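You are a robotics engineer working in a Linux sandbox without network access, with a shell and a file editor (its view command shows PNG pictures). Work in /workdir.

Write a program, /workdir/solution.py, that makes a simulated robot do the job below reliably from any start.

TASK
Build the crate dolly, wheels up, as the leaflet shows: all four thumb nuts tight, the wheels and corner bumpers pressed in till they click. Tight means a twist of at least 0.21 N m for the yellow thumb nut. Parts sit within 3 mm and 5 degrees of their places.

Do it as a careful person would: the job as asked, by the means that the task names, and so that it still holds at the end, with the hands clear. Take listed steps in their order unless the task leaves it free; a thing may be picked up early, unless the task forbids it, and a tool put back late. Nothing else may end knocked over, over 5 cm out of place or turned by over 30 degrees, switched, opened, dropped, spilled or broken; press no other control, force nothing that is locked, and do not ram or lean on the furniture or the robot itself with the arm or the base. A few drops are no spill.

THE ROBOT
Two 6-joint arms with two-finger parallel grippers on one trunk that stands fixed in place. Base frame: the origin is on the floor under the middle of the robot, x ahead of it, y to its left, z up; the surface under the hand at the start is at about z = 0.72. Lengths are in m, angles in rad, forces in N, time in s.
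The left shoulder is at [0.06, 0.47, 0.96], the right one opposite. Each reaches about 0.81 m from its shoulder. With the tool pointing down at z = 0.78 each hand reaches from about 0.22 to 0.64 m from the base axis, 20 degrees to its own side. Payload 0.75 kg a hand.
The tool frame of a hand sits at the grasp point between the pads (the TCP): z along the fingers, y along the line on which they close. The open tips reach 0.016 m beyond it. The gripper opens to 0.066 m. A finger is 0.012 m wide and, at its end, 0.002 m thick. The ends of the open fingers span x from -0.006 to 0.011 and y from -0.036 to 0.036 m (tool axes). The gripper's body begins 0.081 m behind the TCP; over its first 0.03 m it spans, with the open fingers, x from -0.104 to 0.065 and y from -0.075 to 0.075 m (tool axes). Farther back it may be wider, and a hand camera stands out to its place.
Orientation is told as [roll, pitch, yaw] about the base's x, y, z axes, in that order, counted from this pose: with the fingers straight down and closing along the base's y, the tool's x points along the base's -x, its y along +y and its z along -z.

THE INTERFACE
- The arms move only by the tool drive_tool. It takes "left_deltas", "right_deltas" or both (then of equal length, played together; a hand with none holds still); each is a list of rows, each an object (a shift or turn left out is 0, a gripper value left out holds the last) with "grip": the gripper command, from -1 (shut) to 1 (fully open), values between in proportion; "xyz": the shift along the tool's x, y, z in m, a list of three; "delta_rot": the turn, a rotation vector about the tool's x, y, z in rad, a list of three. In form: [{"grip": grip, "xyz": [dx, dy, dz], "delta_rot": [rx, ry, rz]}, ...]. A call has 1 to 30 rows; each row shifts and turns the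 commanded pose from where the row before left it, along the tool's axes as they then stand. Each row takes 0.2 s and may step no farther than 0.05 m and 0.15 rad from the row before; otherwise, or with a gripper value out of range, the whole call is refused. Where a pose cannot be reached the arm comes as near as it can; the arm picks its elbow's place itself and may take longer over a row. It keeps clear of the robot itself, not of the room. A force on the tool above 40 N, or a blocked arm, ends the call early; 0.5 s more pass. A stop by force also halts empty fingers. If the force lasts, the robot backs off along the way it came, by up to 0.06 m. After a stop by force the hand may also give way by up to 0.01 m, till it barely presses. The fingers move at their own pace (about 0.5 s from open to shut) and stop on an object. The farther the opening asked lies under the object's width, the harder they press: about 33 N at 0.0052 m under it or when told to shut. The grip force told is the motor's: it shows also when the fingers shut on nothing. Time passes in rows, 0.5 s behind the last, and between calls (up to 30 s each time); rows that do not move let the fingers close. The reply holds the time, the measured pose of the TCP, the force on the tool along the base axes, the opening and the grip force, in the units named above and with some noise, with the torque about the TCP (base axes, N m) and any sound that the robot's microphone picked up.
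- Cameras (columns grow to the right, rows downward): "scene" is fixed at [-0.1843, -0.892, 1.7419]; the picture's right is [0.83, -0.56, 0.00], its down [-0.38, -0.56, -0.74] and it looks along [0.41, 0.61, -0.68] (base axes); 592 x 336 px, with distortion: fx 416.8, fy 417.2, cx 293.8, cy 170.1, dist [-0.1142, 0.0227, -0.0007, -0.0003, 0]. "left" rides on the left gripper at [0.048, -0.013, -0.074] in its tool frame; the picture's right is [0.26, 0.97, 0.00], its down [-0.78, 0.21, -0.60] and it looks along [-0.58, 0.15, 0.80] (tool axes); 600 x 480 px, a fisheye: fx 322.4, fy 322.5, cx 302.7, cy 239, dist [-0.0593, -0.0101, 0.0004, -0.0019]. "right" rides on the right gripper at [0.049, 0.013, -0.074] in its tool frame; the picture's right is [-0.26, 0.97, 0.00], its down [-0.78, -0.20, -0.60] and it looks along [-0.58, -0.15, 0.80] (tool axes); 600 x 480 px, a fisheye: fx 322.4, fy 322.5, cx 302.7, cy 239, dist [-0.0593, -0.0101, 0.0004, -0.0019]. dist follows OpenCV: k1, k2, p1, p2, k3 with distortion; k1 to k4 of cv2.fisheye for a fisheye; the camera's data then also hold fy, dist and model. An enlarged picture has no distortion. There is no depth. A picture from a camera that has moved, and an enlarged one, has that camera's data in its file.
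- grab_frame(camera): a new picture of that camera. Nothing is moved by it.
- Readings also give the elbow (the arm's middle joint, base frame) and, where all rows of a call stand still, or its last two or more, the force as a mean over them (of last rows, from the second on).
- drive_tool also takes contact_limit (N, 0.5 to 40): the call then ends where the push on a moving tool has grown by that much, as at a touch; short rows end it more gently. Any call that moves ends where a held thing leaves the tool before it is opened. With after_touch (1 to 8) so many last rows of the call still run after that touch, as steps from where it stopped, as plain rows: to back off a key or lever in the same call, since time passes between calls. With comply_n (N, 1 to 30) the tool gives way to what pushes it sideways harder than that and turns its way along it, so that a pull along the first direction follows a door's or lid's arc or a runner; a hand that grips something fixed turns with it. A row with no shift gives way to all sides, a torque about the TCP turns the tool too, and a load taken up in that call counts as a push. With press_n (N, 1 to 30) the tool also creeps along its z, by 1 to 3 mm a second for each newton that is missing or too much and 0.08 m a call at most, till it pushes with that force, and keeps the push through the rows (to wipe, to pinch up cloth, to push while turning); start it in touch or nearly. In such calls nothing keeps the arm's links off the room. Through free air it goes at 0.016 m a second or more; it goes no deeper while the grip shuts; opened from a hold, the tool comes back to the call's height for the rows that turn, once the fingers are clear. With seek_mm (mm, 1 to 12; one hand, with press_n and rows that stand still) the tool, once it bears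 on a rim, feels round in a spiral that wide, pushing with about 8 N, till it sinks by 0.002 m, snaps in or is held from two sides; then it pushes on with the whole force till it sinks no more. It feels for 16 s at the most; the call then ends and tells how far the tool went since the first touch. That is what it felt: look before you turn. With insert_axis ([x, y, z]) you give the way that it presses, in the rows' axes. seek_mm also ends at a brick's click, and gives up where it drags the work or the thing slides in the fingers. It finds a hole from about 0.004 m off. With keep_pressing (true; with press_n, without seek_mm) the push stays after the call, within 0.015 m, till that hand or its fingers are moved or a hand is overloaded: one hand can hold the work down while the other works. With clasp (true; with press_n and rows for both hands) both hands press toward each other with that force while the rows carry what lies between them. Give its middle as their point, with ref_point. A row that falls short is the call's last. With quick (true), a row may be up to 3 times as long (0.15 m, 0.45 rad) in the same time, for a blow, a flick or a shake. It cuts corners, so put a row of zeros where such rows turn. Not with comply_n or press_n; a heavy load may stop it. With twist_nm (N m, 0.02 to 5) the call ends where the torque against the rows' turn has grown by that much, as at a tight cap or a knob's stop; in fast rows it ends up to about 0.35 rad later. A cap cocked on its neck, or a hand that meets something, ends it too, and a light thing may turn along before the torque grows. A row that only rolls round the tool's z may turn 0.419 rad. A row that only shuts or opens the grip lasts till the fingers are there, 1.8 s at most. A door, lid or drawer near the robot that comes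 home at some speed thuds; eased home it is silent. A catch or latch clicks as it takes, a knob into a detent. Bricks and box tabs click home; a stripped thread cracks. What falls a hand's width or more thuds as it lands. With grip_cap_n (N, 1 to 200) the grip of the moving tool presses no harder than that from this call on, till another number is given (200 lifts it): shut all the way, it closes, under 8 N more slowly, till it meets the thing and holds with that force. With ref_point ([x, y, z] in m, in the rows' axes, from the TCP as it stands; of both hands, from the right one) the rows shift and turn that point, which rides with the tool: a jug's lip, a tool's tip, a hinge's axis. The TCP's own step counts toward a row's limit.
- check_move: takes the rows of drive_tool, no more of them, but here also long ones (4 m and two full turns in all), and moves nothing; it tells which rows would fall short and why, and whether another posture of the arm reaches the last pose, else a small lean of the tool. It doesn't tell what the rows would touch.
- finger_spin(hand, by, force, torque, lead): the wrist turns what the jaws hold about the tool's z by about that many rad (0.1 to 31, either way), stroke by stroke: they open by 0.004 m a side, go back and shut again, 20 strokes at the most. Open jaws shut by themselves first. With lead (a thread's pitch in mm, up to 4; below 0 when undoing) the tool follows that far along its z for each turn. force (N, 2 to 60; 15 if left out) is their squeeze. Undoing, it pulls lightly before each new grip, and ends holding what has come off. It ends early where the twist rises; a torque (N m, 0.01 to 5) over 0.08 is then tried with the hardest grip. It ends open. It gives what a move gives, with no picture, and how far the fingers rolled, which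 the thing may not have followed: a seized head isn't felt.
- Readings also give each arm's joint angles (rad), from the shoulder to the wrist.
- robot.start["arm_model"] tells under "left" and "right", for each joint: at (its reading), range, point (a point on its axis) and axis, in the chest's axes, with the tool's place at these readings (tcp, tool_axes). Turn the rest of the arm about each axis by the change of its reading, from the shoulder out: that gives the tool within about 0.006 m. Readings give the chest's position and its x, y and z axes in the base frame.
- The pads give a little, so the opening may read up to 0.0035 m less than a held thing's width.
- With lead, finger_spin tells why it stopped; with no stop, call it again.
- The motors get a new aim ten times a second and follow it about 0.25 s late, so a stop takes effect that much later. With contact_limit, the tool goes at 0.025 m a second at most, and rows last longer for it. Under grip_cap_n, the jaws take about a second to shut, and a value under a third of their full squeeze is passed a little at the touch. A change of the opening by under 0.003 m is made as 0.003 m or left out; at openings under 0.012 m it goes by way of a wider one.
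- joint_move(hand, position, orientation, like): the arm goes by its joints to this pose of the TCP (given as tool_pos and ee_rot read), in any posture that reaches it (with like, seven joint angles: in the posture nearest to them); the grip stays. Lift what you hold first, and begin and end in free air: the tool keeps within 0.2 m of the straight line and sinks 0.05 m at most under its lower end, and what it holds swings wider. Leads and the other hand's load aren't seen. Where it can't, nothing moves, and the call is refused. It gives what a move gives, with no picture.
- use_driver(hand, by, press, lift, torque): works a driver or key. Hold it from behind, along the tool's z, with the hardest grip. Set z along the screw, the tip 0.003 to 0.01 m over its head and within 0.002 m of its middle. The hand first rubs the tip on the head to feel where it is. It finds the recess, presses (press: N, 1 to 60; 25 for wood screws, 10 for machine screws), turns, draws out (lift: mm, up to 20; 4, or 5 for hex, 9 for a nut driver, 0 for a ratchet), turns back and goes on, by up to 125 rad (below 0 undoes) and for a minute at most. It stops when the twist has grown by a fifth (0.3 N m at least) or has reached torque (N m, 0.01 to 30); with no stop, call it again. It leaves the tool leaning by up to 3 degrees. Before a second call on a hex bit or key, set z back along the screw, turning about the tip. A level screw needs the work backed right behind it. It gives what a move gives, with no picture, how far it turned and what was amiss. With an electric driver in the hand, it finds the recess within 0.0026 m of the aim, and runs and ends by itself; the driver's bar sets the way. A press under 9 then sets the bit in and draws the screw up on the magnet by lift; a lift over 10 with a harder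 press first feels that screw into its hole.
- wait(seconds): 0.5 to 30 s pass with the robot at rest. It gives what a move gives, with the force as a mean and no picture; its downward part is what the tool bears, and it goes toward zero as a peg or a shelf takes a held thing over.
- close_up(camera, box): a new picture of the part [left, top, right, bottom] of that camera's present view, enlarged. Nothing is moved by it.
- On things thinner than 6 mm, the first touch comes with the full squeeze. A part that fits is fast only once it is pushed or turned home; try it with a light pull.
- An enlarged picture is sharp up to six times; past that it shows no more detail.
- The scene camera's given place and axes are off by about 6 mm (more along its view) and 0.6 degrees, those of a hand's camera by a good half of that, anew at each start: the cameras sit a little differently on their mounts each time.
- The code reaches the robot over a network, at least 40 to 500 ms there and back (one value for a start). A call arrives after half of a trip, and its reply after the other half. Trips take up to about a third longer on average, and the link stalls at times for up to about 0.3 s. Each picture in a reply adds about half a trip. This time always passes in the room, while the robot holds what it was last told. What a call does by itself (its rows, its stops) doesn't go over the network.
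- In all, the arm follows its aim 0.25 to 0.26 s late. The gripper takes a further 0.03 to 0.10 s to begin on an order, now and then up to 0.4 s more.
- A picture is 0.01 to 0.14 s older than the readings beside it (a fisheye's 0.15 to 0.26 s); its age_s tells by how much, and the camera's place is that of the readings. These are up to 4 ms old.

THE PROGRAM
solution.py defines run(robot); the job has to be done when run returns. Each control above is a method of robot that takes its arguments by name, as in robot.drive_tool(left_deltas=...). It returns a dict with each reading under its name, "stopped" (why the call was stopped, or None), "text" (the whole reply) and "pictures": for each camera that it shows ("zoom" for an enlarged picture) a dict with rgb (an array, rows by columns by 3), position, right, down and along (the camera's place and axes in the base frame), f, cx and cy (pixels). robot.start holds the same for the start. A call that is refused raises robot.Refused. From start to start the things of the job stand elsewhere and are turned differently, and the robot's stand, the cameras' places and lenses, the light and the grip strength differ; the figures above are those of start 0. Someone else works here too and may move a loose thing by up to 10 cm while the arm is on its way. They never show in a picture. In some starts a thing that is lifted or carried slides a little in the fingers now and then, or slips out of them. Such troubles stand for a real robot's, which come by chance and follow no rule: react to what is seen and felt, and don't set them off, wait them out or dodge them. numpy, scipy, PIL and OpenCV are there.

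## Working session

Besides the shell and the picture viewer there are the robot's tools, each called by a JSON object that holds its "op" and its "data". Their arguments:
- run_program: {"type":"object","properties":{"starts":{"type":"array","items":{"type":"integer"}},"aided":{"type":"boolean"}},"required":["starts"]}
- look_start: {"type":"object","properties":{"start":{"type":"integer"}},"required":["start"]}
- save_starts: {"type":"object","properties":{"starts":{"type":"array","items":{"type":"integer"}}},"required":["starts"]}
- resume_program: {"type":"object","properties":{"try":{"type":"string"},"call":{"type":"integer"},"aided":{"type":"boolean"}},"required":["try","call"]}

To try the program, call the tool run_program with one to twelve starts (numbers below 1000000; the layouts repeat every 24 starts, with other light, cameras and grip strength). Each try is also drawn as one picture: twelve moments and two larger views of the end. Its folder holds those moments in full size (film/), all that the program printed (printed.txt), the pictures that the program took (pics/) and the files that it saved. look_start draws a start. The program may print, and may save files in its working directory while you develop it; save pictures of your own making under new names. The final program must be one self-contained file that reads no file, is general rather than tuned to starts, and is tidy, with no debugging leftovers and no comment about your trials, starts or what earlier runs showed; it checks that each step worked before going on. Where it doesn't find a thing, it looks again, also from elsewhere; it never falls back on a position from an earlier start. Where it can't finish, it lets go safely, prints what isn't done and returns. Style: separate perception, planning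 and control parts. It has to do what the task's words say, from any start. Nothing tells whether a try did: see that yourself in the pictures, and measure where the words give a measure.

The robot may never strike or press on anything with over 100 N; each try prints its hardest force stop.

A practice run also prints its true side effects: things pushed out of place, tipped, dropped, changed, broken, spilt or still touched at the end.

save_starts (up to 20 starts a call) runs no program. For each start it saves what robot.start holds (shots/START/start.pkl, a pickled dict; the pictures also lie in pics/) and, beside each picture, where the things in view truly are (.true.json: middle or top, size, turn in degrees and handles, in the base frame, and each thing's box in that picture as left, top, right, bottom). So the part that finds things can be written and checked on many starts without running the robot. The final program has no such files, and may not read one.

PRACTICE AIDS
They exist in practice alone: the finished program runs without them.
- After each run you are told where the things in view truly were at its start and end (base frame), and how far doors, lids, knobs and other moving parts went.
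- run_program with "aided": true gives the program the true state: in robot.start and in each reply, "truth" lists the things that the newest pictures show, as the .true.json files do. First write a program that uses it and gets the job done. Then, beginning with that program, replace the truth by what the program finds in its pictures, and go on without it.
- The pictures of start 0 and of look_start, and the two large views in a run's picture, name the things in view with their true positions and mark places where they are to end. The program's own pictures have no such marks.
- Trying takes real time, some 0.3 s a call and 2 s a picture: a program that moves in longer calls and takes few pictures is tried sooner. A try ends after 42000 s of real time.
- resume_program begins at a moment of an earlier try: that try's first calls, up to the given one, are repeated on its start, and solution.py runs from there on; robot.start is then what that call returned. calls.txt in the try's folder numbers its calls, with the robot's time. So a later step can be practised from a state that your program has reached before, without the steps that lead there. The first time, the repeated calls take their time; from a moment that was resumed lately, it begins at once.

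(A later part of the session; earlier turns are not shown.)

```bash
cd /workdir; cat src/p10_job.py src/p4b_world.py src/devtail.py
```

```text
from p9_work import *
from devlog import checkpoint  #D
from contextlib import suppress
# ======================================================================
# The job
# ======================================================================

class Scout(Skill):
    """Looks over the table from above."""

    PLACES = [(0.02, 0.12), (None, 0.10), (None, 0.30), (None, 0.50), (0.04, 0.50), (0.02, 0.30), (0.17, 0.30), (0.18, 0.50)]

    def points(self, side):
        """Points to look at on one side: over the mat, beside it, and along the table's front."""
        x, y = self.world.mat[:2, 3]
        sign = 1 if side == "left" else -1
        return [np.array([TABLE_LOW[0] + 0.1 if ahead is None else x + ahead, y + sign * aside, MAT_TOP])
                for ahead, aside in self.PLACES]

    def view(self, point, kinds=KINDS[1:], thorough=False, away=0.24, swing=0.0):
        for hand in sorted(self.rig.hands.values(), key=lambda hand: -hand.chain.shoulder[1] * (point[1] - self.world.mat[1, 3])):
            tool = viewpoint(hand, point, away, swing)
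            if tool is not None:
                hand.grip(FULL_WIDTH)
                self.mover.travel(hand, tool)
                view = self.sight.look(hand)
                self.sight.scan(view, kinds, thorough)
                return view

    def survey(self):
        for side in ("right", "left"):
            for point in self.points(side):
                with suppress(Trouble):
                    self.view(point)

    def search(self, kind, attempt):
        """Look for missing parts, first where one was seen last, and each time from another side."""
        points = self.points("left") + self.points("right") + [self.world.deck[:3, 3] + (x, y, 0) for x in (-0.06, 0.06) for y in (-0.1, 0.1)]
        last = self.world.last_seen.get(kind)
        if last is not None:
            last = np.r_[last[:2], MAT_TOP]
            points = [last] + sorted(points, key=lambda point: distance(point, last))
        missing = self.world.missing(kind)
        for point in points:
            self.view(point, [kind], True, (0.22, 0.19, 0.26)[attempt % 3], (0.0, 0.9, -0.9)[attempt % 3])
            if self.world.missing(kind) < missing:
                return True
        return False

    def find_deck(self):
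        views = [View(self.rig.robot.grab_frame(camera="scene")["pictures"]["scene"])]
        for side, hand in self.rig.hands.items():
            self.mover.travel(hand, viewpoint(hand, self.points(side)[0], 0.32))
            views.append(self.sight.take(hand))
        deck = find_deck(views)
        station = (inverse(self.world.mat) @ deck)[:2, 3]
        resting = self.world.mat @ resting_deck(station)
        yaw = turn_vector(deck @ inverse(resting))[2]
        self.rig.belief.place("deck", twisted(resting, np.r_[0, 0, 0, 0, 0, yaw]), spreads(12, 2.5, 0.03, 0.04))
        self.world.deck_found = True
        self.sight.look_at_deck(hand)


class Job:
    MOST_STEPS, MOST_TROUBLES = 130, 40

    def __init__(self, robot):
        self.rig = Rig(robot)
        self.world = World(self.rig.belief)
        self.sight = Sight(self.rig, self.world)
        self.mover = Mover(self.rig, self.world)
        self.planner = Planner(self.rig.hands, self.world)
        self.scout, self.carrying, self.nudging, self.screwing, self.pressing, self.shifting = (
            skill(self.rig, self.world, self.sight, self.mover)
            for skill in (Scout, Carrying, Nudging, Screwing, Pressing, Shifting))
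        self.searches = Counter()
        self.troubles = self.unloadings = 0

    def begin(self):
        self.sight.place_deck_and_mat(self.rig.robot.start["pictures"])
        for hand in self.rig.hands.values():
            hand.restart()
        self.scout.survey()

    def build(self):
        for _ in range(self.MOST_STEPS):
            if not self.world.stages() or self.troubles >= self.MOST_TROUBLES:
                return
            checkpoint(self)  #D
            step = None
            try:
                if self.tidy_up() or self.find_missing():
                    continue
                step, self.unloadings = self.planner.next_step(self.world.stages()), 0
                note("STEP", describe(step))  #D
                if step:
                    self.planner.nudges += isinstance(step, Nudge)
                    self.skill_for(step).run(step)
                    self.planner.slack *= not getattr(step, "seat", None)
                elif not self.reconsider():
                    return
            except (Trouble, np.linalg.LinAlgError) as trouble:
                note("TROUBLE", trouble)  #D
                self.troubles += 1
                if step:
                    self.planner.blame(step)

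    def skill_for(self, step):
        if isinstance(step, Fasten):
            return self.screwing if step.seat.kind == "nut" else self.pressing
        return {Carry: self.carrying, Nudge: self.nudging, Shift: self.shifting}[type(step)]

    def reconsider(self):
        """With no step in sight: look anew at the parts that are needed, and allow grips with less room."""
        self.planner.slack += 1 * MM
        self.planner.failures.clear()
        for part in self.world.loose():
            part.regrips, part.score = 0, 0.8 * part.score
        for part in self.world.loose(self.world.stages()[0][0].kind):
            self.scout.view(np.r_[self.world.frame(part)[:2, 3], MAT_TOP], [part.kind], True, 0.2)
        return self.planner.slack < 3.5 * MM

    def tidy_up(self):
        """Deal with what a failed step has left: a lost load, a lost deck, a load that is still held."""
        for hand in self.rig.hands.values():
            if hand.load and not hand.holds_load():
                self.world.forget(hand.load)
                hand.load = None
                return True
        if not self.world.deck_found:
            self.scout.find_deck()
            return True
        for hand in self.rig.hands.values():
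            if hand.load:
                self.unload(hand)
                return True
        return False

    def unload(self, hand):
        """Put the load down at a free spot; failing that twice, just where it is."""
        self.unloadings += 1
        step = self.planner.spot_for_load(hand) if self.unloadings < 3 else None
        if step:
            self.carrying.put_down(hand, step.spot)
        else:
            self.carrying.abandon(hand)

    def find_missing(self):
        """Look for parts that are not accounted for; for those of later steps only once."""
        needed = self.world.stages()[0][0].kind
        for kind in KINDS:
            if self.world.missing(kind) > 0 and self.searches[kind] < (4 if kind == needed else 1):
                note("SEARCH", kind, self.searches[kind])  #D
                self.searches[kind] += 1
                if self.scout.search(kind, self.searches[kind] - 1):
                    self.searches[kind] = 0
                return True
        return False

    def finish(self):
        """Let go of what is still held, take the hands clear, and tell what is left to do."""
        for hand in self.rig.hands.values():
            with suppress(Trouble):
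                if hand.load:
                    self.carrying.abandon(hand)
                self.mover.park(hand)
        undone = [f"{seat.name} {seat.kind}" for seat in self.world.seats if not seat.done]
        silent = [f"{seat.name} {seat.kind}" for seat in self.world.seats if seat.silent_presses >= Pressing.MOST_PRESSES]
        print("Not done: " + ", ".join(undone) if undone else "The dolly is built.")
        if silent:
            print("Pressed with full force, but not heard to click: " + ", ".join(silent))


def describe(step):  #D
    if isinstance(step, Carry):  #D
        return "carry %s %s %s grip %d cost %.1f to %s" % (step.hand.side, step.part.kind, step.part.local[:3, 3] * 1000, GRIPS[step.part.kind].index(step.grip), step.cost, step.seat.name if step.seat else (step.spot.carrier, step.spot.local[:3, 3] * 1000))  #D
    return "fasten %s %s %s cost %.1f" % (step.hand.side, step.seat.kind, step.seat.name, step.cost) if isinstance(step, Fasten) else str(step)  #D


def run(robot):
    cv2.setNumThreads(1)
    job = Job(robot)
    try:
        job.begin()
        job.build()
    finally:
        job.finish()
from p0_base import *
from p1b_kit import *
# ======================================================================
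# The state of the job: parts, seats, and what carries them
# ======================================================================

KINDS = ("brace", "fork", "nut", "wheel", "bumper")
UNFASTENED = {"brace": 0.0, "fork": 0.0, "nut": 7.5 * MM, "wheel": 1 * MM, "bumper": 1 * MM}
COUNTS = {"brace": 2, "fork": 4, "nut": 4, "wheel": 4, "bumper": 4}


class Part:
    """A part at a pose on the mat or the deck, or in a hand."""

    def __init__(self, kind, carrier, local, score=0.0):
        self.kind, self.carrier, self.local, self.score = kind, carrier, local, score
        self.seat, self.width, self.regrips = None, 0.0, 0
        self.twists = []


class Seat:
    """A place on the deck for a part; a nut or a wheel goes onto the fork of its host seat."""

    def __init__(self, kind, name, local, host=None):
        self.kind, self.name, self.local, self.host = kind, name, local, host
        self.part, self.done, self.leeway, self.silent_presses = None, False, 0.0, 0
        self.is_handle = kind == "bumper" and local[0, 3] < 0

    def misfit(self, local):
        """How far a part at this pose on the deck is from the seat: sideways, upwards, and in angle."""
        shift, axes = local[:3, 3] - self.local[:3, 3], self.local[:3, :3].T @ local[:3, :3]
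        lean, yaw = angle_between(axes[:, 2], EZ), math.atan2(axes[1, 0], axes[0, 0])
        lean = min(lean, math.pi - lean) if self.kind == "wheel" else lean
        yaw = {"brace": wrapped(yaw, math.pi), "fork": yaw}.get(self.kind, 0)
        return math.hypot(*shift[:2]), shift[2], math.hypot(lean, yaw)

    def holds(self, local, slack=1.0):
        """Whether a part at this pose is on the seat, if not yet fastened."""
        aside, rise, angle = self.misfit(local)
        return aside < 3 * MM * slack and -3 * MM * slack < rise < UNFASTENED[self.kind] + 2.5 * MM and angle < 0.12 * slack


def make_seats():
    rows = {1: "far", -1: "near"}
    seats = [Seat("brace", rows[sx], pose((sx * ROW, 0, 0))) for sx in rows]
    for sx, sy in CORNERS:
        name = rows[sx] + (" left" if sy > 0 else " right")
        fork = Seat("fork", name, pose((sx * ROW, sy * PIN, BRACE_THICKNESS), about_z((1 - sy) * math.pi / 2)))
        seats += [fork,
                  Seat("nut", name, pose((sx * ROW, sy * STUD, BRACE_THICKNESS + PLATE_THICKNESS)), fork),
                  Seat("wheel", name, fork.local @ pose((0, 0, AXLE_HEIGHT), Z_TO_X), fork),
                  Seat("bumper", name, pose((sx * PEG_X, sy * PEG_Y, 0)))]
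    return seats


class World:
    def __init__(self, belief):
        self.belief = belief
        self.parts = []
        self.seats = make_seats()
        self.last_seen = {}
        self.deck_found = True

    @property
    def mat(self):
        return self.belief.frames["mat"]

    @property
    def deck(self):
        return self.belief.frames["deck"]

    def carrier_frame(self, carrier):
        if carrier in self.belief.frames:
            return self.belief.frames[carrier]
        return self.belief.true_tool(carrier, self.belief.angles[carrier])

    def frame(self, part):
        return self.carrier_frame(part.carrier) @ part.local

    def put(self, part, frame, carrier=None):
        part.carrier = carrier or ("deck" if self.over_deck(frame[:3, 3]) else "mat")
        part.local = inverse(self.carrier_frame(part.carrier)) @ frame

    def forget(self, part):
        self.unseat(part)
        self.parts.remove(part)
        self.last_seen[part.kind] = self.frame(part)[:3, 3]

    def seat(self, part, seat, rise=0.0):
        part.carrier, part.local = "deck", shifted(seat.local, rise * EZ)
        part.seat, seat.part, seat.done = seat, part, seat.kind in ("brace", "fork")

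    def unseat(self, part):
        if part.seat:
            part.seat.part, part.seat.done, part.seat = None, False, None

    def missing(self, kind):
        return COUNTS[kind] - sum(part.kind == kind for part in self.parts)

    def loose(self, kind=None):
        return [p for p in self.parts if not p.seat and p.carrier in ("mat", "deck") and kind in (None, p.kind)]

    def stages(self):
        """The open seats in the leaflet's order; last come the near pegs, by which the deck is moved."""
        stages = [[seat for seat in self.seats if (seat.kind, seat.is_handle, seat.done) == (kind, last, False)]
                  for kind in KINDS for last in (False, True)]
        return [seats for seats in stages if seats]

    def held(self):
        return [part for part in self.parts if part.carrier not in ("mat", "deck")]

    def over_deck(self, points):
        local = carry(inverse(self.deck), points)
        return (np.abs(local[..., :2]) < DECK_HALF).all(-1)

    def over_mat(self, points, margin=0.0):
        return (np.abs(carry(inverse(self.mat), points)[..., :2]) < MAT_HALF + margin).all(-1)

    def ground(self, points):
        """The height of the table, the mat or the deck under these points."""
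        flat = np.asarray(points)[..., :2]
        deck, mat = (frame[2, 3] - (flat - frame[:2, 3]) @ frame[:2, 2] / frame[2, 2] for frame in (self.deck, self.mat))
        level = np.concatenate([flat, mat[..., None]], -1)
        return np.where(self.over_deck(level), deck, mat - MAT_THICKNESS * ~self.over_mat(level))

    def body(self, thing, margin=-0.3 * MM, weight=1.0):
        if thing in ("mat", "deck"):
            return Body(SHAPES[thing], self.belief.frames[thing], margin, weight)
        return Body(SHAPES[thing.kind], self.frame(thing), margin, weight)

    def bodies(self, margin=0.0, without=()):
        return [self.body(thing, margin) for thing in ("deck", *self.parts) if thing not in without]


# development logging
import pickle, sys, time, types
np.set_printoptions(precision=1, suppress=True, linewidth=220)
LOG = {}


def note(*a):
    print(LOG["robot"]._n, *['%.2f' % x if isinstance(x, (float, np.floating)) else x for x in a], file=LOG["f"], flush=True)


def show(view, tag, bodies, others=()):
    LOG["k"] = LOG.get("k", 0) + 1
    image = cv2.resize(view.rgb[:, :, ::-1], None, fx=2, fy=2)
    for x, y in Outline(view, bodies, others).pixels:
        cv2.circle(image, (int(2 * x + 1), int(2 * y + 1)), 1, (0, 255, 0), -1)
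    cv2.imwrite('o%04d_%s%d.jpg' % (LOG["robot"]._n, tag, LOG["k"] % 10), image, [cv2.IMWRITE_JPEG_QUALITY, 70])


def checkpoint(job):
    robot, job.rig.robot = job.rig.robot, None
    with open('s%04d.pkl' % robot._n, 'wb') as f:
        pickle.dump(job, f)
    job.rig.robot = robot
    note('CHECKPOINT t=%.0f cpu=%.0f' % (robot._time, time.process_time()))
    if job.troubles >= 12 or time.time() - robot._t > 6300:
        job.troubles = job.MOST_TROUBLES
        raise SystemExit


class Logged:
    def __init__(s, robot):
        s._r, s.start, s.Refused, s._f = robot, robot.start, robot.Refused, open('log.pkl', 'wb')
        s._n, s._time, s._t = 0, 0, time.time()
        s._dump('start', {}, robot.start)

    def _dump(s, name, kw, r):
        r = dict(r)
        r['pictures'] = {c: {a: b for a, b in p.items() if a != 'rgb'} for c, p in r.get('pictures', {}).items()}
        pickle.dump((s._n, name, kw, r, time.time() - s._t), s._f)
        s._f.flush()

    def __getattr__(s, name):
        def call(**kw):
            if time.time() - s._t > 7000:
                raise SystemExit('wall time')
            r = getattr(s._r, name)(**kw)
            s._n, s._time = s._n + 1, r.get('time', s._time)
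            s._dump(name, kw, r)
            return r
        return call


def run(robot):
    module = sys.modules['p10_job'] = types.ModuleType('p10_job')
    for name, thing in list(globals().items()):
        if isinstance(thing, type) and thing.__module__ == Job.__module__ and thing is not Job:
            thing.__module__ = 'p10_job'
            setattr(module, name, thing)
    Job.__module__, module.Job = 'p10_job', Job
    LOG.update(f=open('x.txt', 'w'), robot=Logged(robot))
    try:
        run_job(LOG["robot"])
    except SystemExit:
        print('stopped early')
```

```bash
cd /workdir; cat src/p5_hand.py src/p7_room.py
```

```text
from p0_base import *
from p2_kin import *
from p1b_kit import *
from p4_belief import *
# ======================================================================
# Control: the arms
# ======================================================================

SIDES = ("left", "right")


class Trouble(Exception):
    """A step did not go as it should."""


class Stopped(Trouble):
    """The robot ended a move by itself."""


def read_pose(reply, side):
    axes = Rotation.from_euler("xyz", reply[side + "_ee_rot"]).as_matrix() @ DOWN
    return pose(reply[side + "_tool_pos"], axes)


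class Hand:
    """One arm. Poses are true ones; the commands lead them by the joints' sag and friction."""

    SAG = np.array([[0, -2.5, 0, 0, 1.5, 0], [0, -28, -9, 0, 0, 0]]) * 1e-3
    BAND = np.array([[2, 1.5, 5.5, 2, 2, 1.5], [0, 16.5, 0, 0, 0, 0]]) * 1e-3
    REVERSAL = 1.2e-3
    STIFFNESS = np.array([43, 265, 227, 10.4, 37, 10.4]) * 1.5

    def __init__(self, rig, side):
        self.rig, self.side = rig, side
        self.chain = rig.belief.chains[side]
        self.command = read_pose(rig.robot.start, side)
        self.way = np.zeros(6)
        self.trim = np.zeros((2, 6))
        self.mount = self.given_mount = None
        self.load, self.held_width, self.parked = None, 0.0, False
        self.read(rig.robot.start)
        self.goal = self.q

    def read(self, reply):
        self.note(read_pose(reply, self.side))
        self.joints = reply[self.side + "_joint angles"]
        self.width = reply[self.side + "_width"]
        self.squeeze = reply[self.side + "_finger_force"]
        self.force = np.array(reply[self.side + "_contact_force"])
        self.torque = np.array(reply[self.side + "_torque"])

    def note(self, reading):
        self.q = self.chain.solve(reading)
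        self.rig.belief.follow(self.side, self.q)

    @property
    def tool(self):
        return self.rig.belief.true_tool(self.side, self.q)

    def reading_for(self, tool):
        return self.rig.belief.reading_for(self.side, tool)

    def lead(self, q):
        loads = self.chain.loads(q)
        sag, band = self.SAG[0] + self.SAG[1] * loads, self.BAND[0] + self.BAND[1] * np.abs(loads)
        share = (self.way + 1) / 2
        return sag + band * self.way + (1 - share) * self.trim[0] + share * self.trim[1]

    def aim(self, q):
        """The command that brings the joints from their last goal to these readings."""
        self.way = np.clip(self.way + (q - self.goal) / self.REVERSAL, -1, 1)
        self.goal = q
        return self.chain.forward(q + self.lead(q))

    def aims(self, tools, force=(0, 0, 0), point=(0, 0, 0)):
        """The commands for these poses, with the joints wound up to press with this force at a point of the tool."""
        commands = []
        for tool in tools:
            q = self.reading_for(tool)
            torques = self.chain.jacobian(q).T @ np.r_[force, np.cross(tool[:3, :3] @ point, force)]
            commands.append(self.aim(q + torques / self.STIFFNESS))
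        return commands

    def relaxed(self):
        """The command under which the joints rest where they are, in the middle of their friction."""
        self.goal, self.way = self.q, np.zeros(6)
        return self.aim(self.q)

    def learn_lag(self):
        """After a move through free air: lead further where a joint fell short, and start from here."""
        short = np.clip(self.goal - self.q, -0.02, 0.02)
        share = (self.way + 1) / 2
        self.trim += short * (0.15 + 0.35 * np.array([1 - share, share]))
        self.trim = np.clip(self.trim, -0.035, 0.035)
        self.goal = self.q

    def restart(self):
        """Tell the robot to stay as it is: after a stop or a shortfall it has changed its command."""
        command = self.relaxed()
        angles = Rotation.from_matrix(command[:3, :3] @ DOWN).as_euler("xyz")
        try:
            self.rig.read(self.rig.robot.joint_move(hand=self.side, position=command[:3, 3].tolist(),
                                                    orientation=angles.tolist(), like=list(self.joints)))
        except self.rig.robot.Refused:
            note("RESTART REFUSED")  #D
            command = self.chain.forward(self.q)
        self.command, self.goal = command, self.q

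    def follow(self, tools, still=1, free=True, force=(0, 0, 0), point=(0, 0, 0), quick=False):
        self.rig.drive({self: self.aims(tools, force, point)}, still, quick=quick)
        if free:
            self.learn_lag()

    def seek(self, way):
        """Let the robot feel for the hole that the load has missed."""
        try:
            self.rig.send({self: [{}] * 3}, press_n=8, seek_mm=3, insert_axis=(way @ self.tool[:3, :3]).tolist())
        except Stopped:
            self.check_load()
        else:
            self.restart()

    def holds_load(self):
        return self.squeeze > 8 and self.width > self.held_width - 4 * MM

    def check_load(self):
        if not self.holds_load():
            raise Trouble(f"the {self.load.kind} has left the hand")

    def move(self, tool, step=0.02, turn_step=0.1, **options):
        start = self.rig.belief.true_tool(self.side, self.goal)
        self.follow(line(start, tool, step, turn_step), **options)

    def miss(self, tool, point=(0, 0, 0)):
        """The twist from where the tool is to this pose, taken at a point that rides with the tool."""
        return twist_between(self.tool @ pose(point), tool @ pose(point))

    def settle(self, tool, within=0.7 * MM, turn_within=0.012, tries=5, point=(0, 0, 0), weights=(1, 1, 1)):
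        """Correct the pose in free air till it is near enough."""
        far_off = 0
        for attempt in range(tries + 1):
            miss = self.miss(tool, point)
            if np.linalg.norm(miss[:3] * weights) < within and np.linalg.norm(miss[3:]) < turn_within:
                return
            far_off = (far_off + 1) * (np.linalg.norm(miss[:3]) > 5 * MM + within)
            if far_off == 3:
                self.trim *= 0
                raise Trouble("something is in the way of the hand")
            if attempt < tries:
                self.follow([tool])

    def grip(self, width):
        if width == 0 or abs(width - self.width) > 2 * MM:
            self.rig.drive({self: []}, 0, width)

    def release(self, width):
        """Stop pushing and twisting, then open the jaws."""
        self.rig.drive({self: [self.relaxed()]}, 1, width)


class Rig:
    """The robot with both arms."""

    ROWS = 30

    def __init__(self, robot):
        self.robot = robot
        chest = np.array(robot.start["chest position"])
        self.belief = Belief({side: Chain(chest + robot.start["arm_model"][side]["point"][1]) for side in SIDES})
        self.hands = {side: Hand(self, side) for side in SIDES}
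        self.clicks = 0

    def read(self, reply):
        for hand in self.hands.values():
            hand.read(reply)
        self.clicks += any(sound in str(reply.get("heard")) for sound in ("snap", "click"))

    def send(self, rows, **options):
        try:
            reply = self.robot.drive_tool(**{hand.side + "_deltas": steps for hand, steps in rows.items()}, **options)
        except self.robot.Refused as refusal:
            for hand in rows:
                hand.restart()
            raise Trouble(f"the move was refused: {refusal}")
        self.read(reply)
        if reply["stopped"] or "out of reach" in reply["text"]:
            note("STOP", [line for line in reply["text"].split("\n") if "out of reach" in line or line.startswith("stopped")])  #D
            fell_short = max(np.abs(hand.goal - hand.q).max() for hand in rows) > 0.08
            for hand in rows:
                hand.restart()
            if reply["stopped"] or fell_short:
                raise Stopped(reply["stopped"] or "the arm cannot go there")

    def drive(self, commands, still=1, width=None, quick=False):
        """Take the hands through lists of commanded poses of equal length, rest, and then set the jaws."""
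        rows = {hand: [] for hand in commands}
        for targets in zip(*commands.values()):
            count = max(len(line(hand.command, target, 0.045, 0.44 if quick else 0.14))
                        for hand, target in zip(commands, targets))
            for hand, target in zip(commands, targets):
                start = hand.command
                for k in range(count):
                    after = blend(start, target, (k + 1) / count)
                    step = inverse(hand.command) @ after
                    rows[hand].append({"xyz": step[:3, 3].tolist(), "delta_rot": turn_vector(step).tolist()})
                    hand.command = after
        last = [{}] * still + ([] if width is None else [{"grip": float(min(2 * width / FULL_WIDTH - 1, 1))}])
        rows = {hand: steps + last for hand, steps in rows.items()}
        for first in range(0, len(next(iter(rows.values()))), self.ROWS):
            self.send({hand: steps[first:first + self.ROWS] for hand, steps in rows.items()}, quick=quick)
from p0_base import *
from p1b_kit import *
from p2_kin import *
from p4b_world import *
# ======================================================================
# Planning: the room that the hand needs, and ways to hold the parts
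# ======================================================================


def outline_points(corners, spacing):
    """Points along a closed outline."""
    corners = np.asarray(corners, float)
    return np.vstack([np.linspace(a, b, math.ceil(np.linalg.norm(b - a) / spacing), endpoint=False)
                      for a, b in zip(corners, np.roll(corners, -1, axis=0))])


def frame_points(x, y, z, spacing):
    return outline_points([(x[0], y[0], z), (x[1], y[0], z), (x[1], y[1], z), (x[0], y[1], z)], spacing)


def finger_points(width, levels=(15.7, 11, 6, 0, -7, -15, -25, -35, -48, -64)):
    sections = np.array([(-64, -29, 29, 7, 34), (-48, -23, 29, 6, 28), (-35, -18, 21, 4.8, 23.3),
                         (15.7, 0.2, 10, 0, 1.8)])
    rings = []
    for z in levels:
        back, front, inner, outer = (np.interp(z, sections[:, 0], column) for column in sections[:, 1:].T)
        rings.append(frame_points((back, front), (inner, outer), z, 6 + (16 - z) / 12))
    one = millimetres(np.vstack(rings)) + (0, width / 2, 0)
    return np.vstack([one, one * (1, -1, 1)])


def body_points(side):
    """The hand behind the fingers: rail, camera, motor, the block at its back, and the wrist."""
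    camera = (0, 26) if side == "right" else (-26, 0)
    boxes = [((-20, 16), (-75, 75), (-70, -96)), ((46, 65), camera, (-72, -92)),
             ((-35, 30), (-20, 20), (-110, -150)), ((-104, -66), (-22, 22), (-92, -135))]
    rings = [frame_points(x, y, z, 19) for x, y, levels in boxes for z in levels]
    return millimetres(np.vstack(rings + [circle(38, z, 10) for z in (-170, -200, -225)]))


BODY_POINTS = {side: body_points(side) for side in ("left", "right")}


class Relief:
    """The height of all that is on the table, grown sideways a little, some more, and widely."""

    CELL = 2 * MM
    LOW, HIGH = np.array([-0.1, -0.9]), np.array([1.0, 0.9])
    TIGHT, ROOMY, WIDE = range(3)

    def __init__(self, world, without=()):
        self.axes = [np.arange(low, high, self.CELL, dtype=np.float32) for low, high in zip(self.LOW, self.HIGH)]
        heights = self.surroundings(world.mat)
        heights[self.axes[0] < TRUNK_FRONT] = TRUNK_TOP
        for body in (world.body("mat"), *world.bodies(without=(*without, *world.held()))):
            for solid in body.shape.solids:
                self.draw(heights, solid, body.frame)
        self.maps = [cv2.dilate(heights, cv2.getStructuringElement(cv2.MORPH_ELLIPSE, (size, size)))
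                     for size in (3, 7, 11)]
        x, y = self.grid(inverse(world.mat))
        self.maps[self.WIDE] = np.maximum(self.maps[self.WIDE], np.float32(TABLE_TOP + CLUTTER * (np.abs(y) > 0.48)))
        x, y = self.grid(np.eye(4))
        for chain in world.belief.chains.values():
            self.maps[self.WIDE][np.hypot(x - chain.shoulder[0], y - chain.shoulder[1]) < 0.09] = chain.shoulder[2]

    def grid(self, frame):
        x, y = self.axes[0][:, None], self.axes[1][None, :]
        return [a * x + b * y + (c * MAT_TOP + d) for a, b, c, d in frame[:2].astype(np.float32)]

    def surroundings(self, mat):
        """The table, with the leaflet and the crates that stand behind the mat."""
        x, y = self.grid(inverse(mat))
        behind = x - np.where((y > 0.03) & (y < 0.46), 0.208, 0.27)
        return (TABLE_TOP + np.clip(5 * behind, 0, 0.4)).astype(np.float32)

    def draw(self, heights, solid, frame):
        corners = carry(frame, solid.corners)[:, :2]
        low = np.maximum(np.floor((corners.min(0) - self.LOW) / self.CELL).astype(int), 0)
        high = np.maximum(np.ceil((corners.max(0) - self.LOW) / self.CELL).astype(int) + 1, 0)
        window = tuple(slice(a, b) for a, b in zip(low, high))
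        x, y = self.axes[0][window[0], None], self.axes[1][None, window[1]]
        top, bottom = np.full(heights[window].shape, np.inf), np.full(heights[window].shape, -np.inf)
        for a, b, c, d in solid.planes @ inverse(frame):
            level = (0.5 * self.CELL * math.hypot(a, b) - d - a * x - b * y) / (c if abs(c) > 1e-6 else 1e-6)
            if c > -1e-6:
                top = np.minimum(top, level)
            else:
                bottom = np.maximum(bottom, level)
        heights[window] = np.where(top >= bottom, np.maximum(top, heights[window]), heights[window])

    def gaps(self, frames, points, grown):
        """For each frame, the least height of the points that ride on it over what is below them."""
        placed = frames[..., :3, :3] @ points.T + frames[..., :3, 3:]
        rows, columns = (np.clip((placed[..., k, :] - self.LOW[k]) / self.CELL + 0.5, 0, len(self.axes[k]) - 1)
                         .astype(np.int32) for k in (0, 1))
        return (placed[..., 2, :] - self.maps[grown][rows, columns]).min(-1)

    def crowding(self, frames, points, least):
        """A cost for small things that come near others; endless where they would touch."""
        tight, roomy = (self.gaps(frames, points, grown) for grown in (self.TIGHT, self.ROOMY))
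        return np.where(tight < least, np.inf, 1.5 * ramp(roomy, least, least - 5 * MM))


def tool_pose(yaw, pitch, tips=(0, 0, 0), depth=0.0):
    """The fingertips pass this point by the depth; a pitch leans the hand to the side of its camera."""
    axes = about_z(yaw * DEG) @ about_y(-pitch * DEG) @ DOWN
    return pose(tips - axes @ (TIP_MIDDLE, 0, TIP - depth), axes)


class Grip:
    """A way to hold a part: the tool's pose in the part's frame, and the width between the pads."""

    def __init__(self, tool, width, cost=0.0):
        self.tool, self.width, self.cost = tool, width, cost
        self.opening = min(width + 15 * MM, FULL_WIDTH)
        self.fingers = np.vstack([finger_points(self.opening), finger_points(width, (15.7, 11))])


def grip_from_above(yaw, pitch, middle, lowest, width, cost=0.0):
    """The pads lie round this middle, and no corner of a fingertip is lower than told."""
    depth = (middle[2] - lowest - 4.9 * abs(math.sin(pitch * DEG))) / math.cos(pitch * DEG)
    return Grip(tool_pose(yaw, pitch, millimetres(middle), depth * MM), width * MM, cost)


def turning_grips(height, width, depth):
    """Grips for a round part that lies on its side or upside down."""
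    return [Grip(tool_pose(0, side * pitch, (0, 0, height * MM), reach * MM), width * MM, 1.0)
            for side in (1, -1) for pitch, reach in ((45, 3), (90, 5), (135, depth))]


def make_grips():
    pitches = (0, 8, 16, 24, 31, 38, 45, -12, -24)
    upright = pose(axes=Z_TO_X.T)
    return {
        "brace": [grip_from_above(-90, pitch, (0, y, 4), 1.5, 39.8, y / 40)
                  for y in (0, 25) for pitch in pitches[:5]],
        "fork": [grip_from_above(yaw, pitch, (0, -3, 27), 20, 32.6, cost)
                 for yaw, cost in ((-90, 0), (90, 1)) for pitch in pitches],
        "nut": [grip_from_above(0, pitch, (0, 0, 11), lowest, 29.4, cost)
                for lowest, cost in ((3, 0), (7, 1.5)) for pitch in pitches] + turning_grips(11, 29.4, 0),
        "bumper": [grip_from_above(0, pitch, (0, 0, 12), lowest, 36, cost)
                   for lowest, cost in ((5, 0), (9, 1.5)) for pitch in pitches] + turning_grips(10.5, 36, 4),
        "wheel": [Grip(upright @ tool_pose(90, 0, (0, 0, reach * MM)), 20.2 * MM, cost)
                  for reach, cost in ((11, 0), (15, 1))]
                 + [Grip(tool_pose(0, pitch, depth=6 * MM), 2 * WHEEL_RADIUS, 0.5) for pitch in range(-85, 91, 5)],
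    }


def spins(count):
    return np.array([pose(axes=about_z(2 * math.pi * k / count)) for k in range(count)])


def skews(middle):
    """Small turns of the hand about this point of a part, which the closing jaws then force on the part."""
    return [twisted(np.eye(4), np.array([0, 0, 0, 0, roll, yaw]) * DEG, middle)
            for roll in (-13, 0, 13) for yaw in (-18, 0, 18) if roll or yaw]


def edge_skews():
    """Turns of the hand about the lower edge of a brace that leans on something, to come at it level."""
    return [shifted(twisted(np.eye(4), (0, 0, 0, 0, -side * roll * DEG, 0), millimetres((side * 19.9, 0, 4))), rise * EZ) @ spin
            for side in (1, -1) for roll in (14, 28) for rise in (1.5 * MM, 4 * MM) for spin in spins(2)]


CLUTTER = 45 * MM
TRUNK_FRONT, TRUNK_TOP = 0.177, 0.842
GRIPS = make_grips()
SYMMETRIES = {"brace": spins(2), "fork": spins(1), "nut": spins(24), "bumper": spins(24),
              "wheel": np.concatenate([spins(24), spins(24) @ pose(axes=DOWN)])}
PICK_TURNS = dict(SYMMETRIES, fork=np.array([np.eye(4), *skews(millimetres((0, -3, 27)))]),
                  brace=np.array([*spins(2), *edge_skews()]))
PLAIN_GRIPS = {kind: (SYMMETRIES[kind][::2 if len(SYMMETRIES[kind]) > 2 else 1, None]
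                      @ np.array([grip.tool for grip in GRIPS[kind] if grip.cost < 1])).reshape(-1, 4, 4) for kind in KINDS}
```

```bash
cd /workdir; cat src/p1b_kit.py src/p1_shape.py src/p4_belief.py; cat build.py
```

```text
from p0_base import *
from p1_shape import *
from p2_kin import *
# ======================================================================
# The kit and the hand: shapes and sizes
# ======================================================================

TABLE_TOP = 0.720
MAT_THICKNESS, DECK_THICKNESS, SLAB = 6 * MM, 16 * MM, 10 * MM
MAT_TOP = TABLE_TOP + MAT_THICKNESS
ROW, STUD, PIN = 66 * MM, 72 * MM, 135 * MM
PEG_X, PEG_Y = 112 * MM, 187 * MM
DECK_HALF = np.array([125, 200]) * MM
STUD_HEIGHT, PEG_HEIGHT = 26 * MM, 12.8 * MM
BRACE_HALF = np.array([19.9, 155]) * MM
BRACE_THICKNESS, PLATE_THICKNESS = 8 * MM, 3 * MM
AXLE_HEIGHT, CHEEK_HEIGHT = 33.5 * MM, 42 * MM
WHEEL_RADIUS, AXLE_REACH = 25 * MM, 19 * MM
NUT_HEIGHT, BUMPER_HEIGHT = 16 * MM, 21 * MM
TIP = 15.7 * MM
TIP_MIDDLE = 5 * MM
PADS = np.array([TIP_MIDDLE, 0, 9 * MM])
FULL_WIDTH = 66 * MM
CORNERS = [(sx, sy) for sx in (1, -1) for sy in (1, -1)]
Z_TO_X = np.array([[0.0, 0, 1], [1, 0, 0], [0, 1, 0]])


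def millimetres(values):
    return np.array(values, float) * MM


def deck_shape():
    """Origin in the middle of the face that carries the studs; y along the rows."""
    shape = Shape("blue", step=1.5 * MM)
    shape.loft([rounded_rectangle(*(DECK_HALF - inset), 16 * MM - inset, z)
                for inset, z in ((0, -SLAB), (0, -0.8 * MM), (0.8 * MM, 0))], ())
    on_corner = (np.abs(shape.edges[:, :2]) > DECK_HALF - 16 * MM).all(1)
    shape.edges = shape.edges[on_corner | (shape.edges[:, 2] > -0.99 * SLAB)]
    for half in DECK_HALF - 16 * MM * np.eye(2):
        lips = Shape("blue", step=1.5 * MM)
        lips.box(np.r_[-half, -DECK_THICKNESS], np.r_[half, -SLAB])
        shape.edges = np.vstack([shape.edges, lips.edges[lips.edges[:, 2] < -1.01 * SLAB]])
        shape.solids += lips.solids
    shape.colour, shape.weight = None, 0.12
    for x in (-28, 0, 28):
        shape.box(millimetres((x - 0.6, -180, 0)), millimetres((x + 0.6, 180, 4)))
    shape.step, shape.weight = 0.7 * MM, 2.0
    for sx, sy in CORNERS:
        for x, y, radius, height, chamfer in ((ROW, STUD, 3.8 * MM, STUD_HEIGHT, 0.7 * MM),
                                              (ROW, PIN, 3.75 * MM, 12.4 * MM, 1.05 * MM),
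                                              (PEG_X, PEG_Y, 5.7 * MM, PEG_HEIGHT, 1.2 * MM)):
            shape.lathe([(radius, 0), (radius, height - chamfer), (radius - chamfer, height)],
                        (2,), pose((sx * x, sy * y, 0)))
    return shape


def fixtures_shape():
    """The blocks for the braces and the chocks for the wheels, from the middle of the mat's top."""
    shape = Shape("dark", weight=0.5)
    for middle, half, height in FIXTURES:
        shape.box(np.r_[middle - half, 0], np.r_[middle + half, height])
    return shape


def mat_shape():
    shape = fixtures_shape()
    shape.step, shape.weight = 2 * MM, 0.6
    shape.box(np.r_[-MAT_HALF, -MAT_THICKNESS], np.r_[MAT_HALF, 0])
    return shape


def brace_shape():
    """Origin in the middle of the underside; y along it."""
    shape = Shape()
    shape.box(np.r_[-BRACE_HALF, 0], np.r_[BRACE_HALF, BRACE_THICKNESS])
    shape.edges[:, 17] += 1.5 * (np.abs(shape.edges[:, 1]) > 154.9 * MM)
    shape.colour, shape.weight = "dark", 3.0
    for y in (-PIN, -STUD, STUD, PIN):
        shape.mark(4.2 * MM, pose((0, y, BRACE_THICKNESS)))
    return shape


def fork_shape():
    """Origin under the hole between the cheeks; the tail points along -y."""
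    shape = Shape()
    for y in (0, STUD - PIN):
        shape.mark(4.7 * MM, pose((0, y, PLATE_THICKNESS)))
    shape.colour = "brass"
    shape.box(millimetres((-16.3, -76.8, 0)), millimetres((16.3, 19.6, 3)))
    half = millimetres([(19.6, 3), (13.2, 30.5), (11.8, 42), (6.2, 42), (4.2, 39.5), (4.2, 30.5)])
    for x in millimetres((-16.3, 13.5)):
        shape.prism([*half, *(half[::-1] * (-1, 1))], 0, 2.8 * MM, pose((x, 0, 0), Z_TO_X), solid=False)
        for piece in (half[1:], half[1:] * (-1, 1), [*half[:2], *(half[:2] * (-1, 1))]):
            shape.solids.append(Solid([(x + t, y, z) for y, z in piece for t in (0, 2.8 * MM)]))
    return shape


def nut_shape():
    """Origin in the middle of the underside."""
    shape = Shape("yellow")
    shape.lathe(millimetres([(14.7, 6), (14.7, 15.4), (14.2, 16)]), (0,))
    shape.colour = None
    shape.mark(4.4 * MM, pose((0, 0, NUT_HEIGHT)))
    shape.mark(4.4 * MM, pose(axes=DOWN))
    shape.weight = 0.5
    shape.lathe(millimetres([(8, 0), (8, 6)]), (0,))
    return shape


def wheel_shape():
    """Origin in the middle; z along the axle."""
    shape = Shape("dark")
    shoulder = [(21.9, 10.1), (23.45, 9.7), (24.6, 8.55), (25, 7)]
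    shape.lathe(millimetres([(r, -z) for r, z in shoulder] + shoulder[::-1]), ())
    shape.colour, shape.weight = None, 0.4
    shape.lathe(millimetres([(8, -12.1), (8, 12.1)]), (0, 1))
    shape.weight = 1.0
    shape.lathe(millimetres([(3, -19), (3.9, -18.1), (3.9, 18.1), (3, 19)]), (0, 3))
    shape.colour = "red"
    shape.mark(18 * MM, pose((0, 0, 10.1 * MM)))
    shape.mark(18 * MM, pose((0, 0, -10.1 * MM), DOWN))
    return shape


def bumper_shape():
    """Origin in the middle of the underside."""
    shape = Shape("dark")
    shape.lathe(millimetres([(15, 0), (18, 3), (18, 18), (15, 21)]), ())
    shape.weight = 0.5
    shape.mark(6.5 * MM, pose(axes=DOWN))
    return shape


def finger_shape(side):
    """In the tool's axes, with the jaws shut."""
    def section(back, front, inner, outer, z):
        ring = millimetres([(back, inner, z), (front, inner, z), (front, outer, z), (back, outer, z)])
        return ring if side > 0 else (ring * (1, -1, 1))[::-1]

    shape = Shape()
    knuckle = section(-18, 20.2, 4.8, 23.3, -35)
    shape.loft([knuckle, section(0.2, 10, -0.1, 1.8, 15.7)], ())
    shape.edges = shape.edges[shape.edges[:, 2] > -34.9 * MM]
    shape.solids.append(Solid([knuckle, section(-29, 24, 7, 34, -64)]))
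    shape.solids.append(Solid([section(15, 22, 4.5, 27, -38), section(15, 29, 6, 34, -48),
                               section(15, 29, 7, 34, -64)]))
    return shape


def sparse(points, spacing):
    return points[np.unique(np.round(points / spacing), axis=0, return_index=True)[1]]


MAT_HALF = np.array([172, 420]) * MM
DECK_HOME = pose((40 * MM, 0, DECK_THICKNESS))
BLOCK_X, BLOCK_HALF, BLOCK_HEIGHT = -135 * MM, millimetres((23, 4.8)), 10 * MM
BLOCK_YS, BRACE_HOME = millimetres((-270, -70, 70, 270)), 172 * MM
CHOCKS = millimetres([(x, y) for x in (15, 105) for y in (-328, 328)])
FIXTURES = ([(np.array([BLOCK_X, y]), BLOCK_HALF, BLOCK_HEIGHT) for y in BLOCK_YS]
            + [(middle + (x, 0), millimetres((2.9, 11.8)), 4 * MM)
               for middle in CHOCKS for x in millimetres((-16.5, 16.5))])
SHAPES = {"deck": deck_shape(), "mat": mat_shape(), "fixtures": fixtures_shape(), "brace": brace_shape(),
          "fork": fork_shape(), "nut": nut_shape(), "wheel": wheel_shape(), "bumper": bumper_shape()}
MIDDLES = {kind: (shape.edges[:, :3].min(0) + shape.edges[:, :3].max(0)) / 2 for kind, shape in SHAPES.items()}
PART_POINTS = {kind: sparse(shape.edges[:, :3], 5 * MM) for kind, shape in SHAPES.items()}
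CORES = {"brace": millimetres([(0, y, 4) for y in range(-140, 141, 20)]),
         "fork": millimetres([(0, y, 1.5) for y in range(-65, 11, 15)] + [(x, 0, 17) for x in (-15, 15)]),
         "nut": millimetres([(0, 0, 11), *circle(9, 11, 6)]),
         "wheel": millimetres([(0, 0, 0), *circle(17, 0, 8)]),
         "bumper": millimetres([(0, 0, 10), *circle(11, 10, 6)])}
FINGERS = {side: finger_shape(side) for side in (1, -1)}


def finger_bodies(tool, width, margin):
    return [Body(FINGERS[side], tool @ pose((0, side * width / 2, 0)), margin) for side in (1, -1)]
from p0_base import *
# ======================================================================
# Shapes: edges to match in pictures, and convex solids
# ======================================================================

COLOURS = (None, "blue", "light", "dark", "brass", "yellow", "red")
MARK = 2


class Solid:
    """A convex body, as the planes that bound it."""

    def __init__(self, corners):
        corners = np.asarray(corners, float).reshape(-1, 3)
        self.corners, planes = corners, ConvexHull(corners).equations
        self.planes = planes[np.unique(planes.round(4), axis=0, return_index=True)[1]]
        self.centre = (corners.min(0) + corners.max(0)) / 2
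        self.radius = np.linalg.norm(corners - self.centre, axis=1).max()

    def hides(self, eye, points, margin):
        """Which points lie behind the body, grown by the margin, as seen from the eye."""
        rays = points - eye
        along = np.clip(rays @ (self.centre - eye) / (rays * rays).sum(1), 0, 1)
        miss = eye + along[:, None] * rays - self.centre
        hidden = (miss * miss).sum(1) < (self.radius + max(margin, 0)) ** 2
        if hidden.any():
            height = self.planes[:, :3] @ eye + self.planes[:, 3] - margin
            slope = rays[hidden] @ self.planes[:, :3].T
            cross = -height / np.where(np.abs(slope) < 1e-12, 1e-12, slope)
            enter = np.where(slope <= -1e-12, cross, 0).max(1)
            leave = np.where(slope > -1e-12, cross, 1).min(1)
            hidden[hidden] = enter < np.minimum(leave, 1)
        return hidden

    def distance(self, points):
        return (points @ self.planes[:, :3].T + self.planes[:, 3]).max(1)


class Shape:
    """Points on the edges of a thing, each with its direction and the two faces that meet there.

    Edges take the step, the colour and the weight that are set when they are added.
    """

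    def __init__(self, colour=None, step=1.0 * MM, weight=1.0):
        self.colour, self.step, self.weight = colour, step, weight
        self.edges = np.zeros((0, 18))
        self.solids = []

    def counts(self, lengths):
        return np.maximum(1, np.round(lengths / self.step)).astype(int)

    def add_edges(self, start, end, face_a, face_b, sharp, outward=None):
        outward = unit(np.add(face_a, face_b)) if outward is None else outward
        start, end, face_a, face_b, outward = (
            np.reshape(v, (-1, 3)) for v in np.broadcast_arrays(start, end, face_a, face_b, outward))
        counts = self.counts(np.linalg.norm(end - start, axis=1))
        index = np.repeat(np.arange(len(counts)), counts)
        share = np.concatenate([(np.arange(n) + 0.5) / n for n in counts])[:, None]
        points = start[index] + share * (end - start)[index]
        traits = np.tile([sharp, COLOURS.index(self.colour), self.weight], (len(index), 1))
        rows = np.c_[points, unit(end - start)[index], face_a[index], face_b[index], outward[index], traits]
        self.edges = np.vstack([self.edges, rows])

    def loft(self, rings, sharp_rings, sharp_sides=False, solid=True):
        """A body through closed rings that run anticlockwise about the way from first to last."""
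        rings = np.asarray(rings, float)
        following = np.roll(rings, -1, axis=1)
        faces = unit(np.cross(following[:-1] + following[1:] - rings[:-1] - rings[1:],
                              rings[1:] - rings[:-1]))
        cap = unit(np.cross(rings[0], following[0]).sum(0))
        bands = [-cap, *faces, cap]
        for k, ring in enumerate(rings):
            self.add_edges(ring, following[k], bands[k], bands[k + 1], k in sharp_rings)
        self.add_edges(rings[:-1], rings[1:], np.roll(faces, 1, axis=1), faces, sharp_sides)
        if solid:
            self.solids.append(Solid(rings[:, ::max(1, rings.shape[1] // 16)]))

    def lathe(self, profile, sharp_rings, frame=np.eye(4), solid=True):
        """A round body about z, from (radius, height) pairs."""
        self.loft([carry(frame, circle(r, z)) for r, z in profile], sharp_rings, solid=solid)

    def prism(self, outline, low, high, frame=np.eye(4), solid=True):
        rings = [carry(frame, [(x, y, z) for x, y in outline]) for z in (low, high)]
        self.loft(rings, (0, 1), sharp_sides=True, solid=solid)

    def box(self, low, high):
        outline = [low[:2], (high[0], low[1]), high[:2], (low[0], high[1])]
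        self.prism(outline, low[2], high[2])

    def mark(self, radius, frame):
        """A circle on a face: the rim of a hole or the border of a colour."""
        ring = carry(frame, circle(radius, 0))
        self.add_edges(ring, np.roll(ring, -1, axis=0), frame[:3, 2], frame[:3, 2], MARK,
                       unit(ring - frame[:3, 3]))

    def outline(self, eye):
        """The edge points that face the eye: place, direction, outward side, colour within, weight."""
        sight = eye - self.edges[:, :3]
        a = (sight * self.edges[:, 6:9]).sum(1) > 0
        b = (sight * self.edges[:, 9:12]).sum(1) > 0
        shown = (a != b) | (a & (self.edges[:, 15] > 0))
        edges = self.edges[shown]
        colours = edges[:, 16] * ((a != b)[shown] | (edges[:, 15] == MARK))
        return edges[:, :3], edges[:, 3:6], edges[:, 12:15], colours.astype(int), edges[:, 17]


def circle(radius, height, count=48):
    angles = np.arange(count) * 2 * math.pi / count
    return np.c_[radius * np.cos(angles), radius * np.sin(angles), np.full(count, height)]


def rounded_rectangle(half_x, half_y, radius, height):
    ring = []
    for k, (sx, sy) in enumerate(((1, 1), (-1, 1), (-1, -1), (1, -1))):
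        for angle in (k + np.linspace(0, 1, 8)) * math.pi / 2:
            ring.append((sx * (half_x - radius) + radius * math.cos(angle),
                         sy * (half_y - radius) + radius * math.sin(angle), height))
    return np.array(ring)


class Body:
    """A shape at a pose; the margin grows it where it hides other things."""

    def __init__(self, shape, frame, margin=-0.3 * MM, weight=1.0):
        self.shape, self.frame, self.margin, self.weight = shape, frame, margin, weight

    def hides(self, eye, points):
        back = inverse(self.frame)
        eye, points = carry(back, eye), carry(back, points)
        hidden = np.zeros(len(points), bool)
        for solid in self.shape.solids:
            hidden |= solid.hides(eye, points, self.margin)
        return hidden

    def distance(self, points):
        local = carry(inverse(self.frame), points)
        return np.min([solid.distance(local) for solid in self.shape.solids], axis=0)
from p0_base import *
from p2_kin import *
from p1b_kit import *
from p3_view import *
# ======================================================================
# Perception: where the hands, the mat and the deck truly are
# ======================================================================

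class Belief:
    """A Kalman filter over the errors of both arms' readings and the poses of the mat and deck.

    An arm's error is an offset of each joint, a give in proportion to its load,
    and a small rest that is forgotten as the joint moves on.
    """

    OFFSET = np.array([15, 15, 25, 25, 30, 25]) * 1e-3
    GIVE = np.array([0, 15, 15, 15, 15, 0]) * 1e-3
    REST = np.array([1.5, 1.5, 2, 2.5, 2.5, 2.5]) * 1e-3
    MEMORY = 0.4
    NUDGE = np.array([0.5, 0.5, 0.1, 0.3, 0.5, 2]) * 1e-3
    BLUR = np.array([0.15, 0.15, 0.15, 0.6, 0.6, 0.6]) * 1e-3

    def __init__(self, chains):
        self.chains = chains
        self.slots = {"left": slice(0, 18), "right": slice(18, 36), "mat": slice(36, 42), "deck": slice(42, 48)}
        self.errors = {side: np.zeros((3, 6)) for side in chains}
        self.angles = {}
        self.frames = {}
        self.covariance = np.diag(np.r_[np.tile(np.r_[self.OFFSET, self.GIVE, self.REST], 2), np.zeros(12)] ** 2)

    def weights(self, side, q):
        return np.array([np.ones(6), self.chains[side].loads(q), np.ones(6)])

    def error(self, side, q):
        return (self.errors[side] * self.weights(side, q)).sum(0)

    def true_tool(self, side, q):
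        return self.chains[side].forward(q + self.error(side, q))

    def reading_for(self, side, tool):
        """The joint readings at which the tool truly has this pose."""
        q = self.chains[side].solve(tool)
        return q - self.error(side, q)

    def follow(self, side, q):
        """Forget the rest of the error as far as the arm has moved."""
        kept = np.exp(-np.linalg.norm(q - self.angles.get(side, q)) / self.MEMORY)
        self.angles[side] = q
        rest = np.arange(48)[self.slots[side]][12:]
        self.errors[side][2] *= kept
        self.covariance[rest] *= kept
        self.covariance[:, rest] *= kept
        self.covariance[rest, rest] += (1 - kept ** 2) * self.REST ** 2

    def place(self, name, frame, spread):
        slot = self.slots[name]
        self.frames[name] = frame
        self.covariance[slot] = self.covariance[:, slot] = 0
        self.loosen(name, spread)

    def loosen(self, name, spread):
        slot = self.slots[name]
        self.covariance[slot, slot] += np.diag(np.square(spread))

    def loosen_about(self, name, pivot, angle):
        """The thing may have turned about an upright axis through the pivot."""
        twist = angle * np.r_[np.cross(EZ, self.frames[name][:3, 3] - pivot), EZ]
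        self.covariance[self.slots[name], self.slots[name]] += np.outer(twist, twist)

    def tie(self, name, leader, shares):
        """Make a thing's pose as unsure as that of another, and wrong in the same way."""
        own, other = self.slots[name], self.slots[leader]
        common = np.diag(shares) @ self.covariance[other, other]
        self.covariance[own, own] += common
        self.covariance[own, other] = self.covariance[other, own] = common

    def rates(self, side, name, pivot):
        """How the thing seems to move about the pivot, to the hand's camera, with each unknown."""
        q = self.angles[side]
        _, points, axes = self.chains[side].links(q)
        joints = np.vstack([np.cross(axes, pivot - points).T, axes.T])
        rates = np.zeros((6, 48))
        rates[:, self.slots[side]] = -np.hstack([joints * w for w in self.weights(side, q)])
        if name:
            own = np.eye(6)
            own[:3, 3:] = np.cross(np.eye(3), pivot - self.frames[name][:3, 3]).T
            rates[:, self.slots[name]] = own
        return rates

    def doubted(self, side, name, doubt):
        """The covariance, widened for an arm that has jumped or a deck that has been nudged."""
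        extra = np.zeros(48)
        extra[self.slots[side]][12:] = self.REST
        extra[self.slots["deck"]] = self.NUDGE * (name == "deck")
        return self.covariance + np.diag(np.square(doubt * extra))

    def spread(self, side, name, pivot, doubt=0):
        rates = self.rates(side, name, pivot)
        return rates @ self.doubted(side, name, doubt) @ rates.T + np.diag(self.BLUR ** 2)

    def learn(self, side, name, fit):
        """Take in what a fit tells, with as much doubt as its surprise calls for."""
        def likelihood(doubt):
            prior = self.spread(side, name, fit.pivot, doubt)
            mix = np.eye(6) + fit.information @ prior
            return fit.evidence @ prior @ np.linalg.solve(mix, fit.evidence) - np.linalg.slogdet(mix)[1]

        doubt = max((0, 1, 2, 4, 8), key=lambda d: likelihood(d) - 3 * math.log2(1 + d))
        rates = self.rates(side, name, fit.pivot)
        mix = np.eye(6) + fit.information @ self.spread(side, name, fit.pivot, doubt)
        self.covariance = self.doubted(side, name, doubt)
        gain = self.covariance @ rates.T @ np.linalg.inv(mix)
        step = gain @ fit.evidence
        self.covariance -= gain @ fit.information @ rates @ self.covariance
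        self.covariance = (self.covariance + self.covariance.T) / 2
        for key in self.errors:
            self.errors[key] += step[self.slots[key]].reshape(3, 6)
        for key in self.frames:
            self.frames[key] = twisted(self.frames[key], step[self.slots[key]])
        return doubt
"""build.py dev|final : put src/p*.py together into solution.py"""
import re,sys
ORDER='p0_base p1_shape p2_kin p1b_kit p3_view p4_belief p4b_world p6_sight p7_room p8_plan p5_hand p9_work p10_job'.split()
dev=sys.argv[1]=='dev'
out=[]
for name in ORDER:
    lines=[]
    for line in open('/workdir/src/%s.py'%name).read().split('\n'):
        if re.match(r'from (p\d\w*|devlog|collections|contextlib) import',line): continue
        if line.endswith('#D') and not dev: continue
        if line.lstrip().startswith('#R '):
            if dev: continue
            line=line.replace('#R ','')
        lines.append(line)
    out.append('\n'.join(lines).strip('\n'))
text='\n\n\n'.join(out)+'\n'
text=text.replace('import math\n','import math\nfrom collections import Counter, namedtuple\nfrom contextlib import suppress\n',1)
text=re.sub(r'\n{4,}','\n\n\n',text)
if dev:
    text=text.replace('\ndef run(robot):','\ndef run_job(robot):')+open('/workdir/src/devtail.py').read()
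open(sys.argv[2] if len(sys.argv)>2 else '/workdir/solution.py','w').write(text)
print(len(text.split('\n')),'lines')
```

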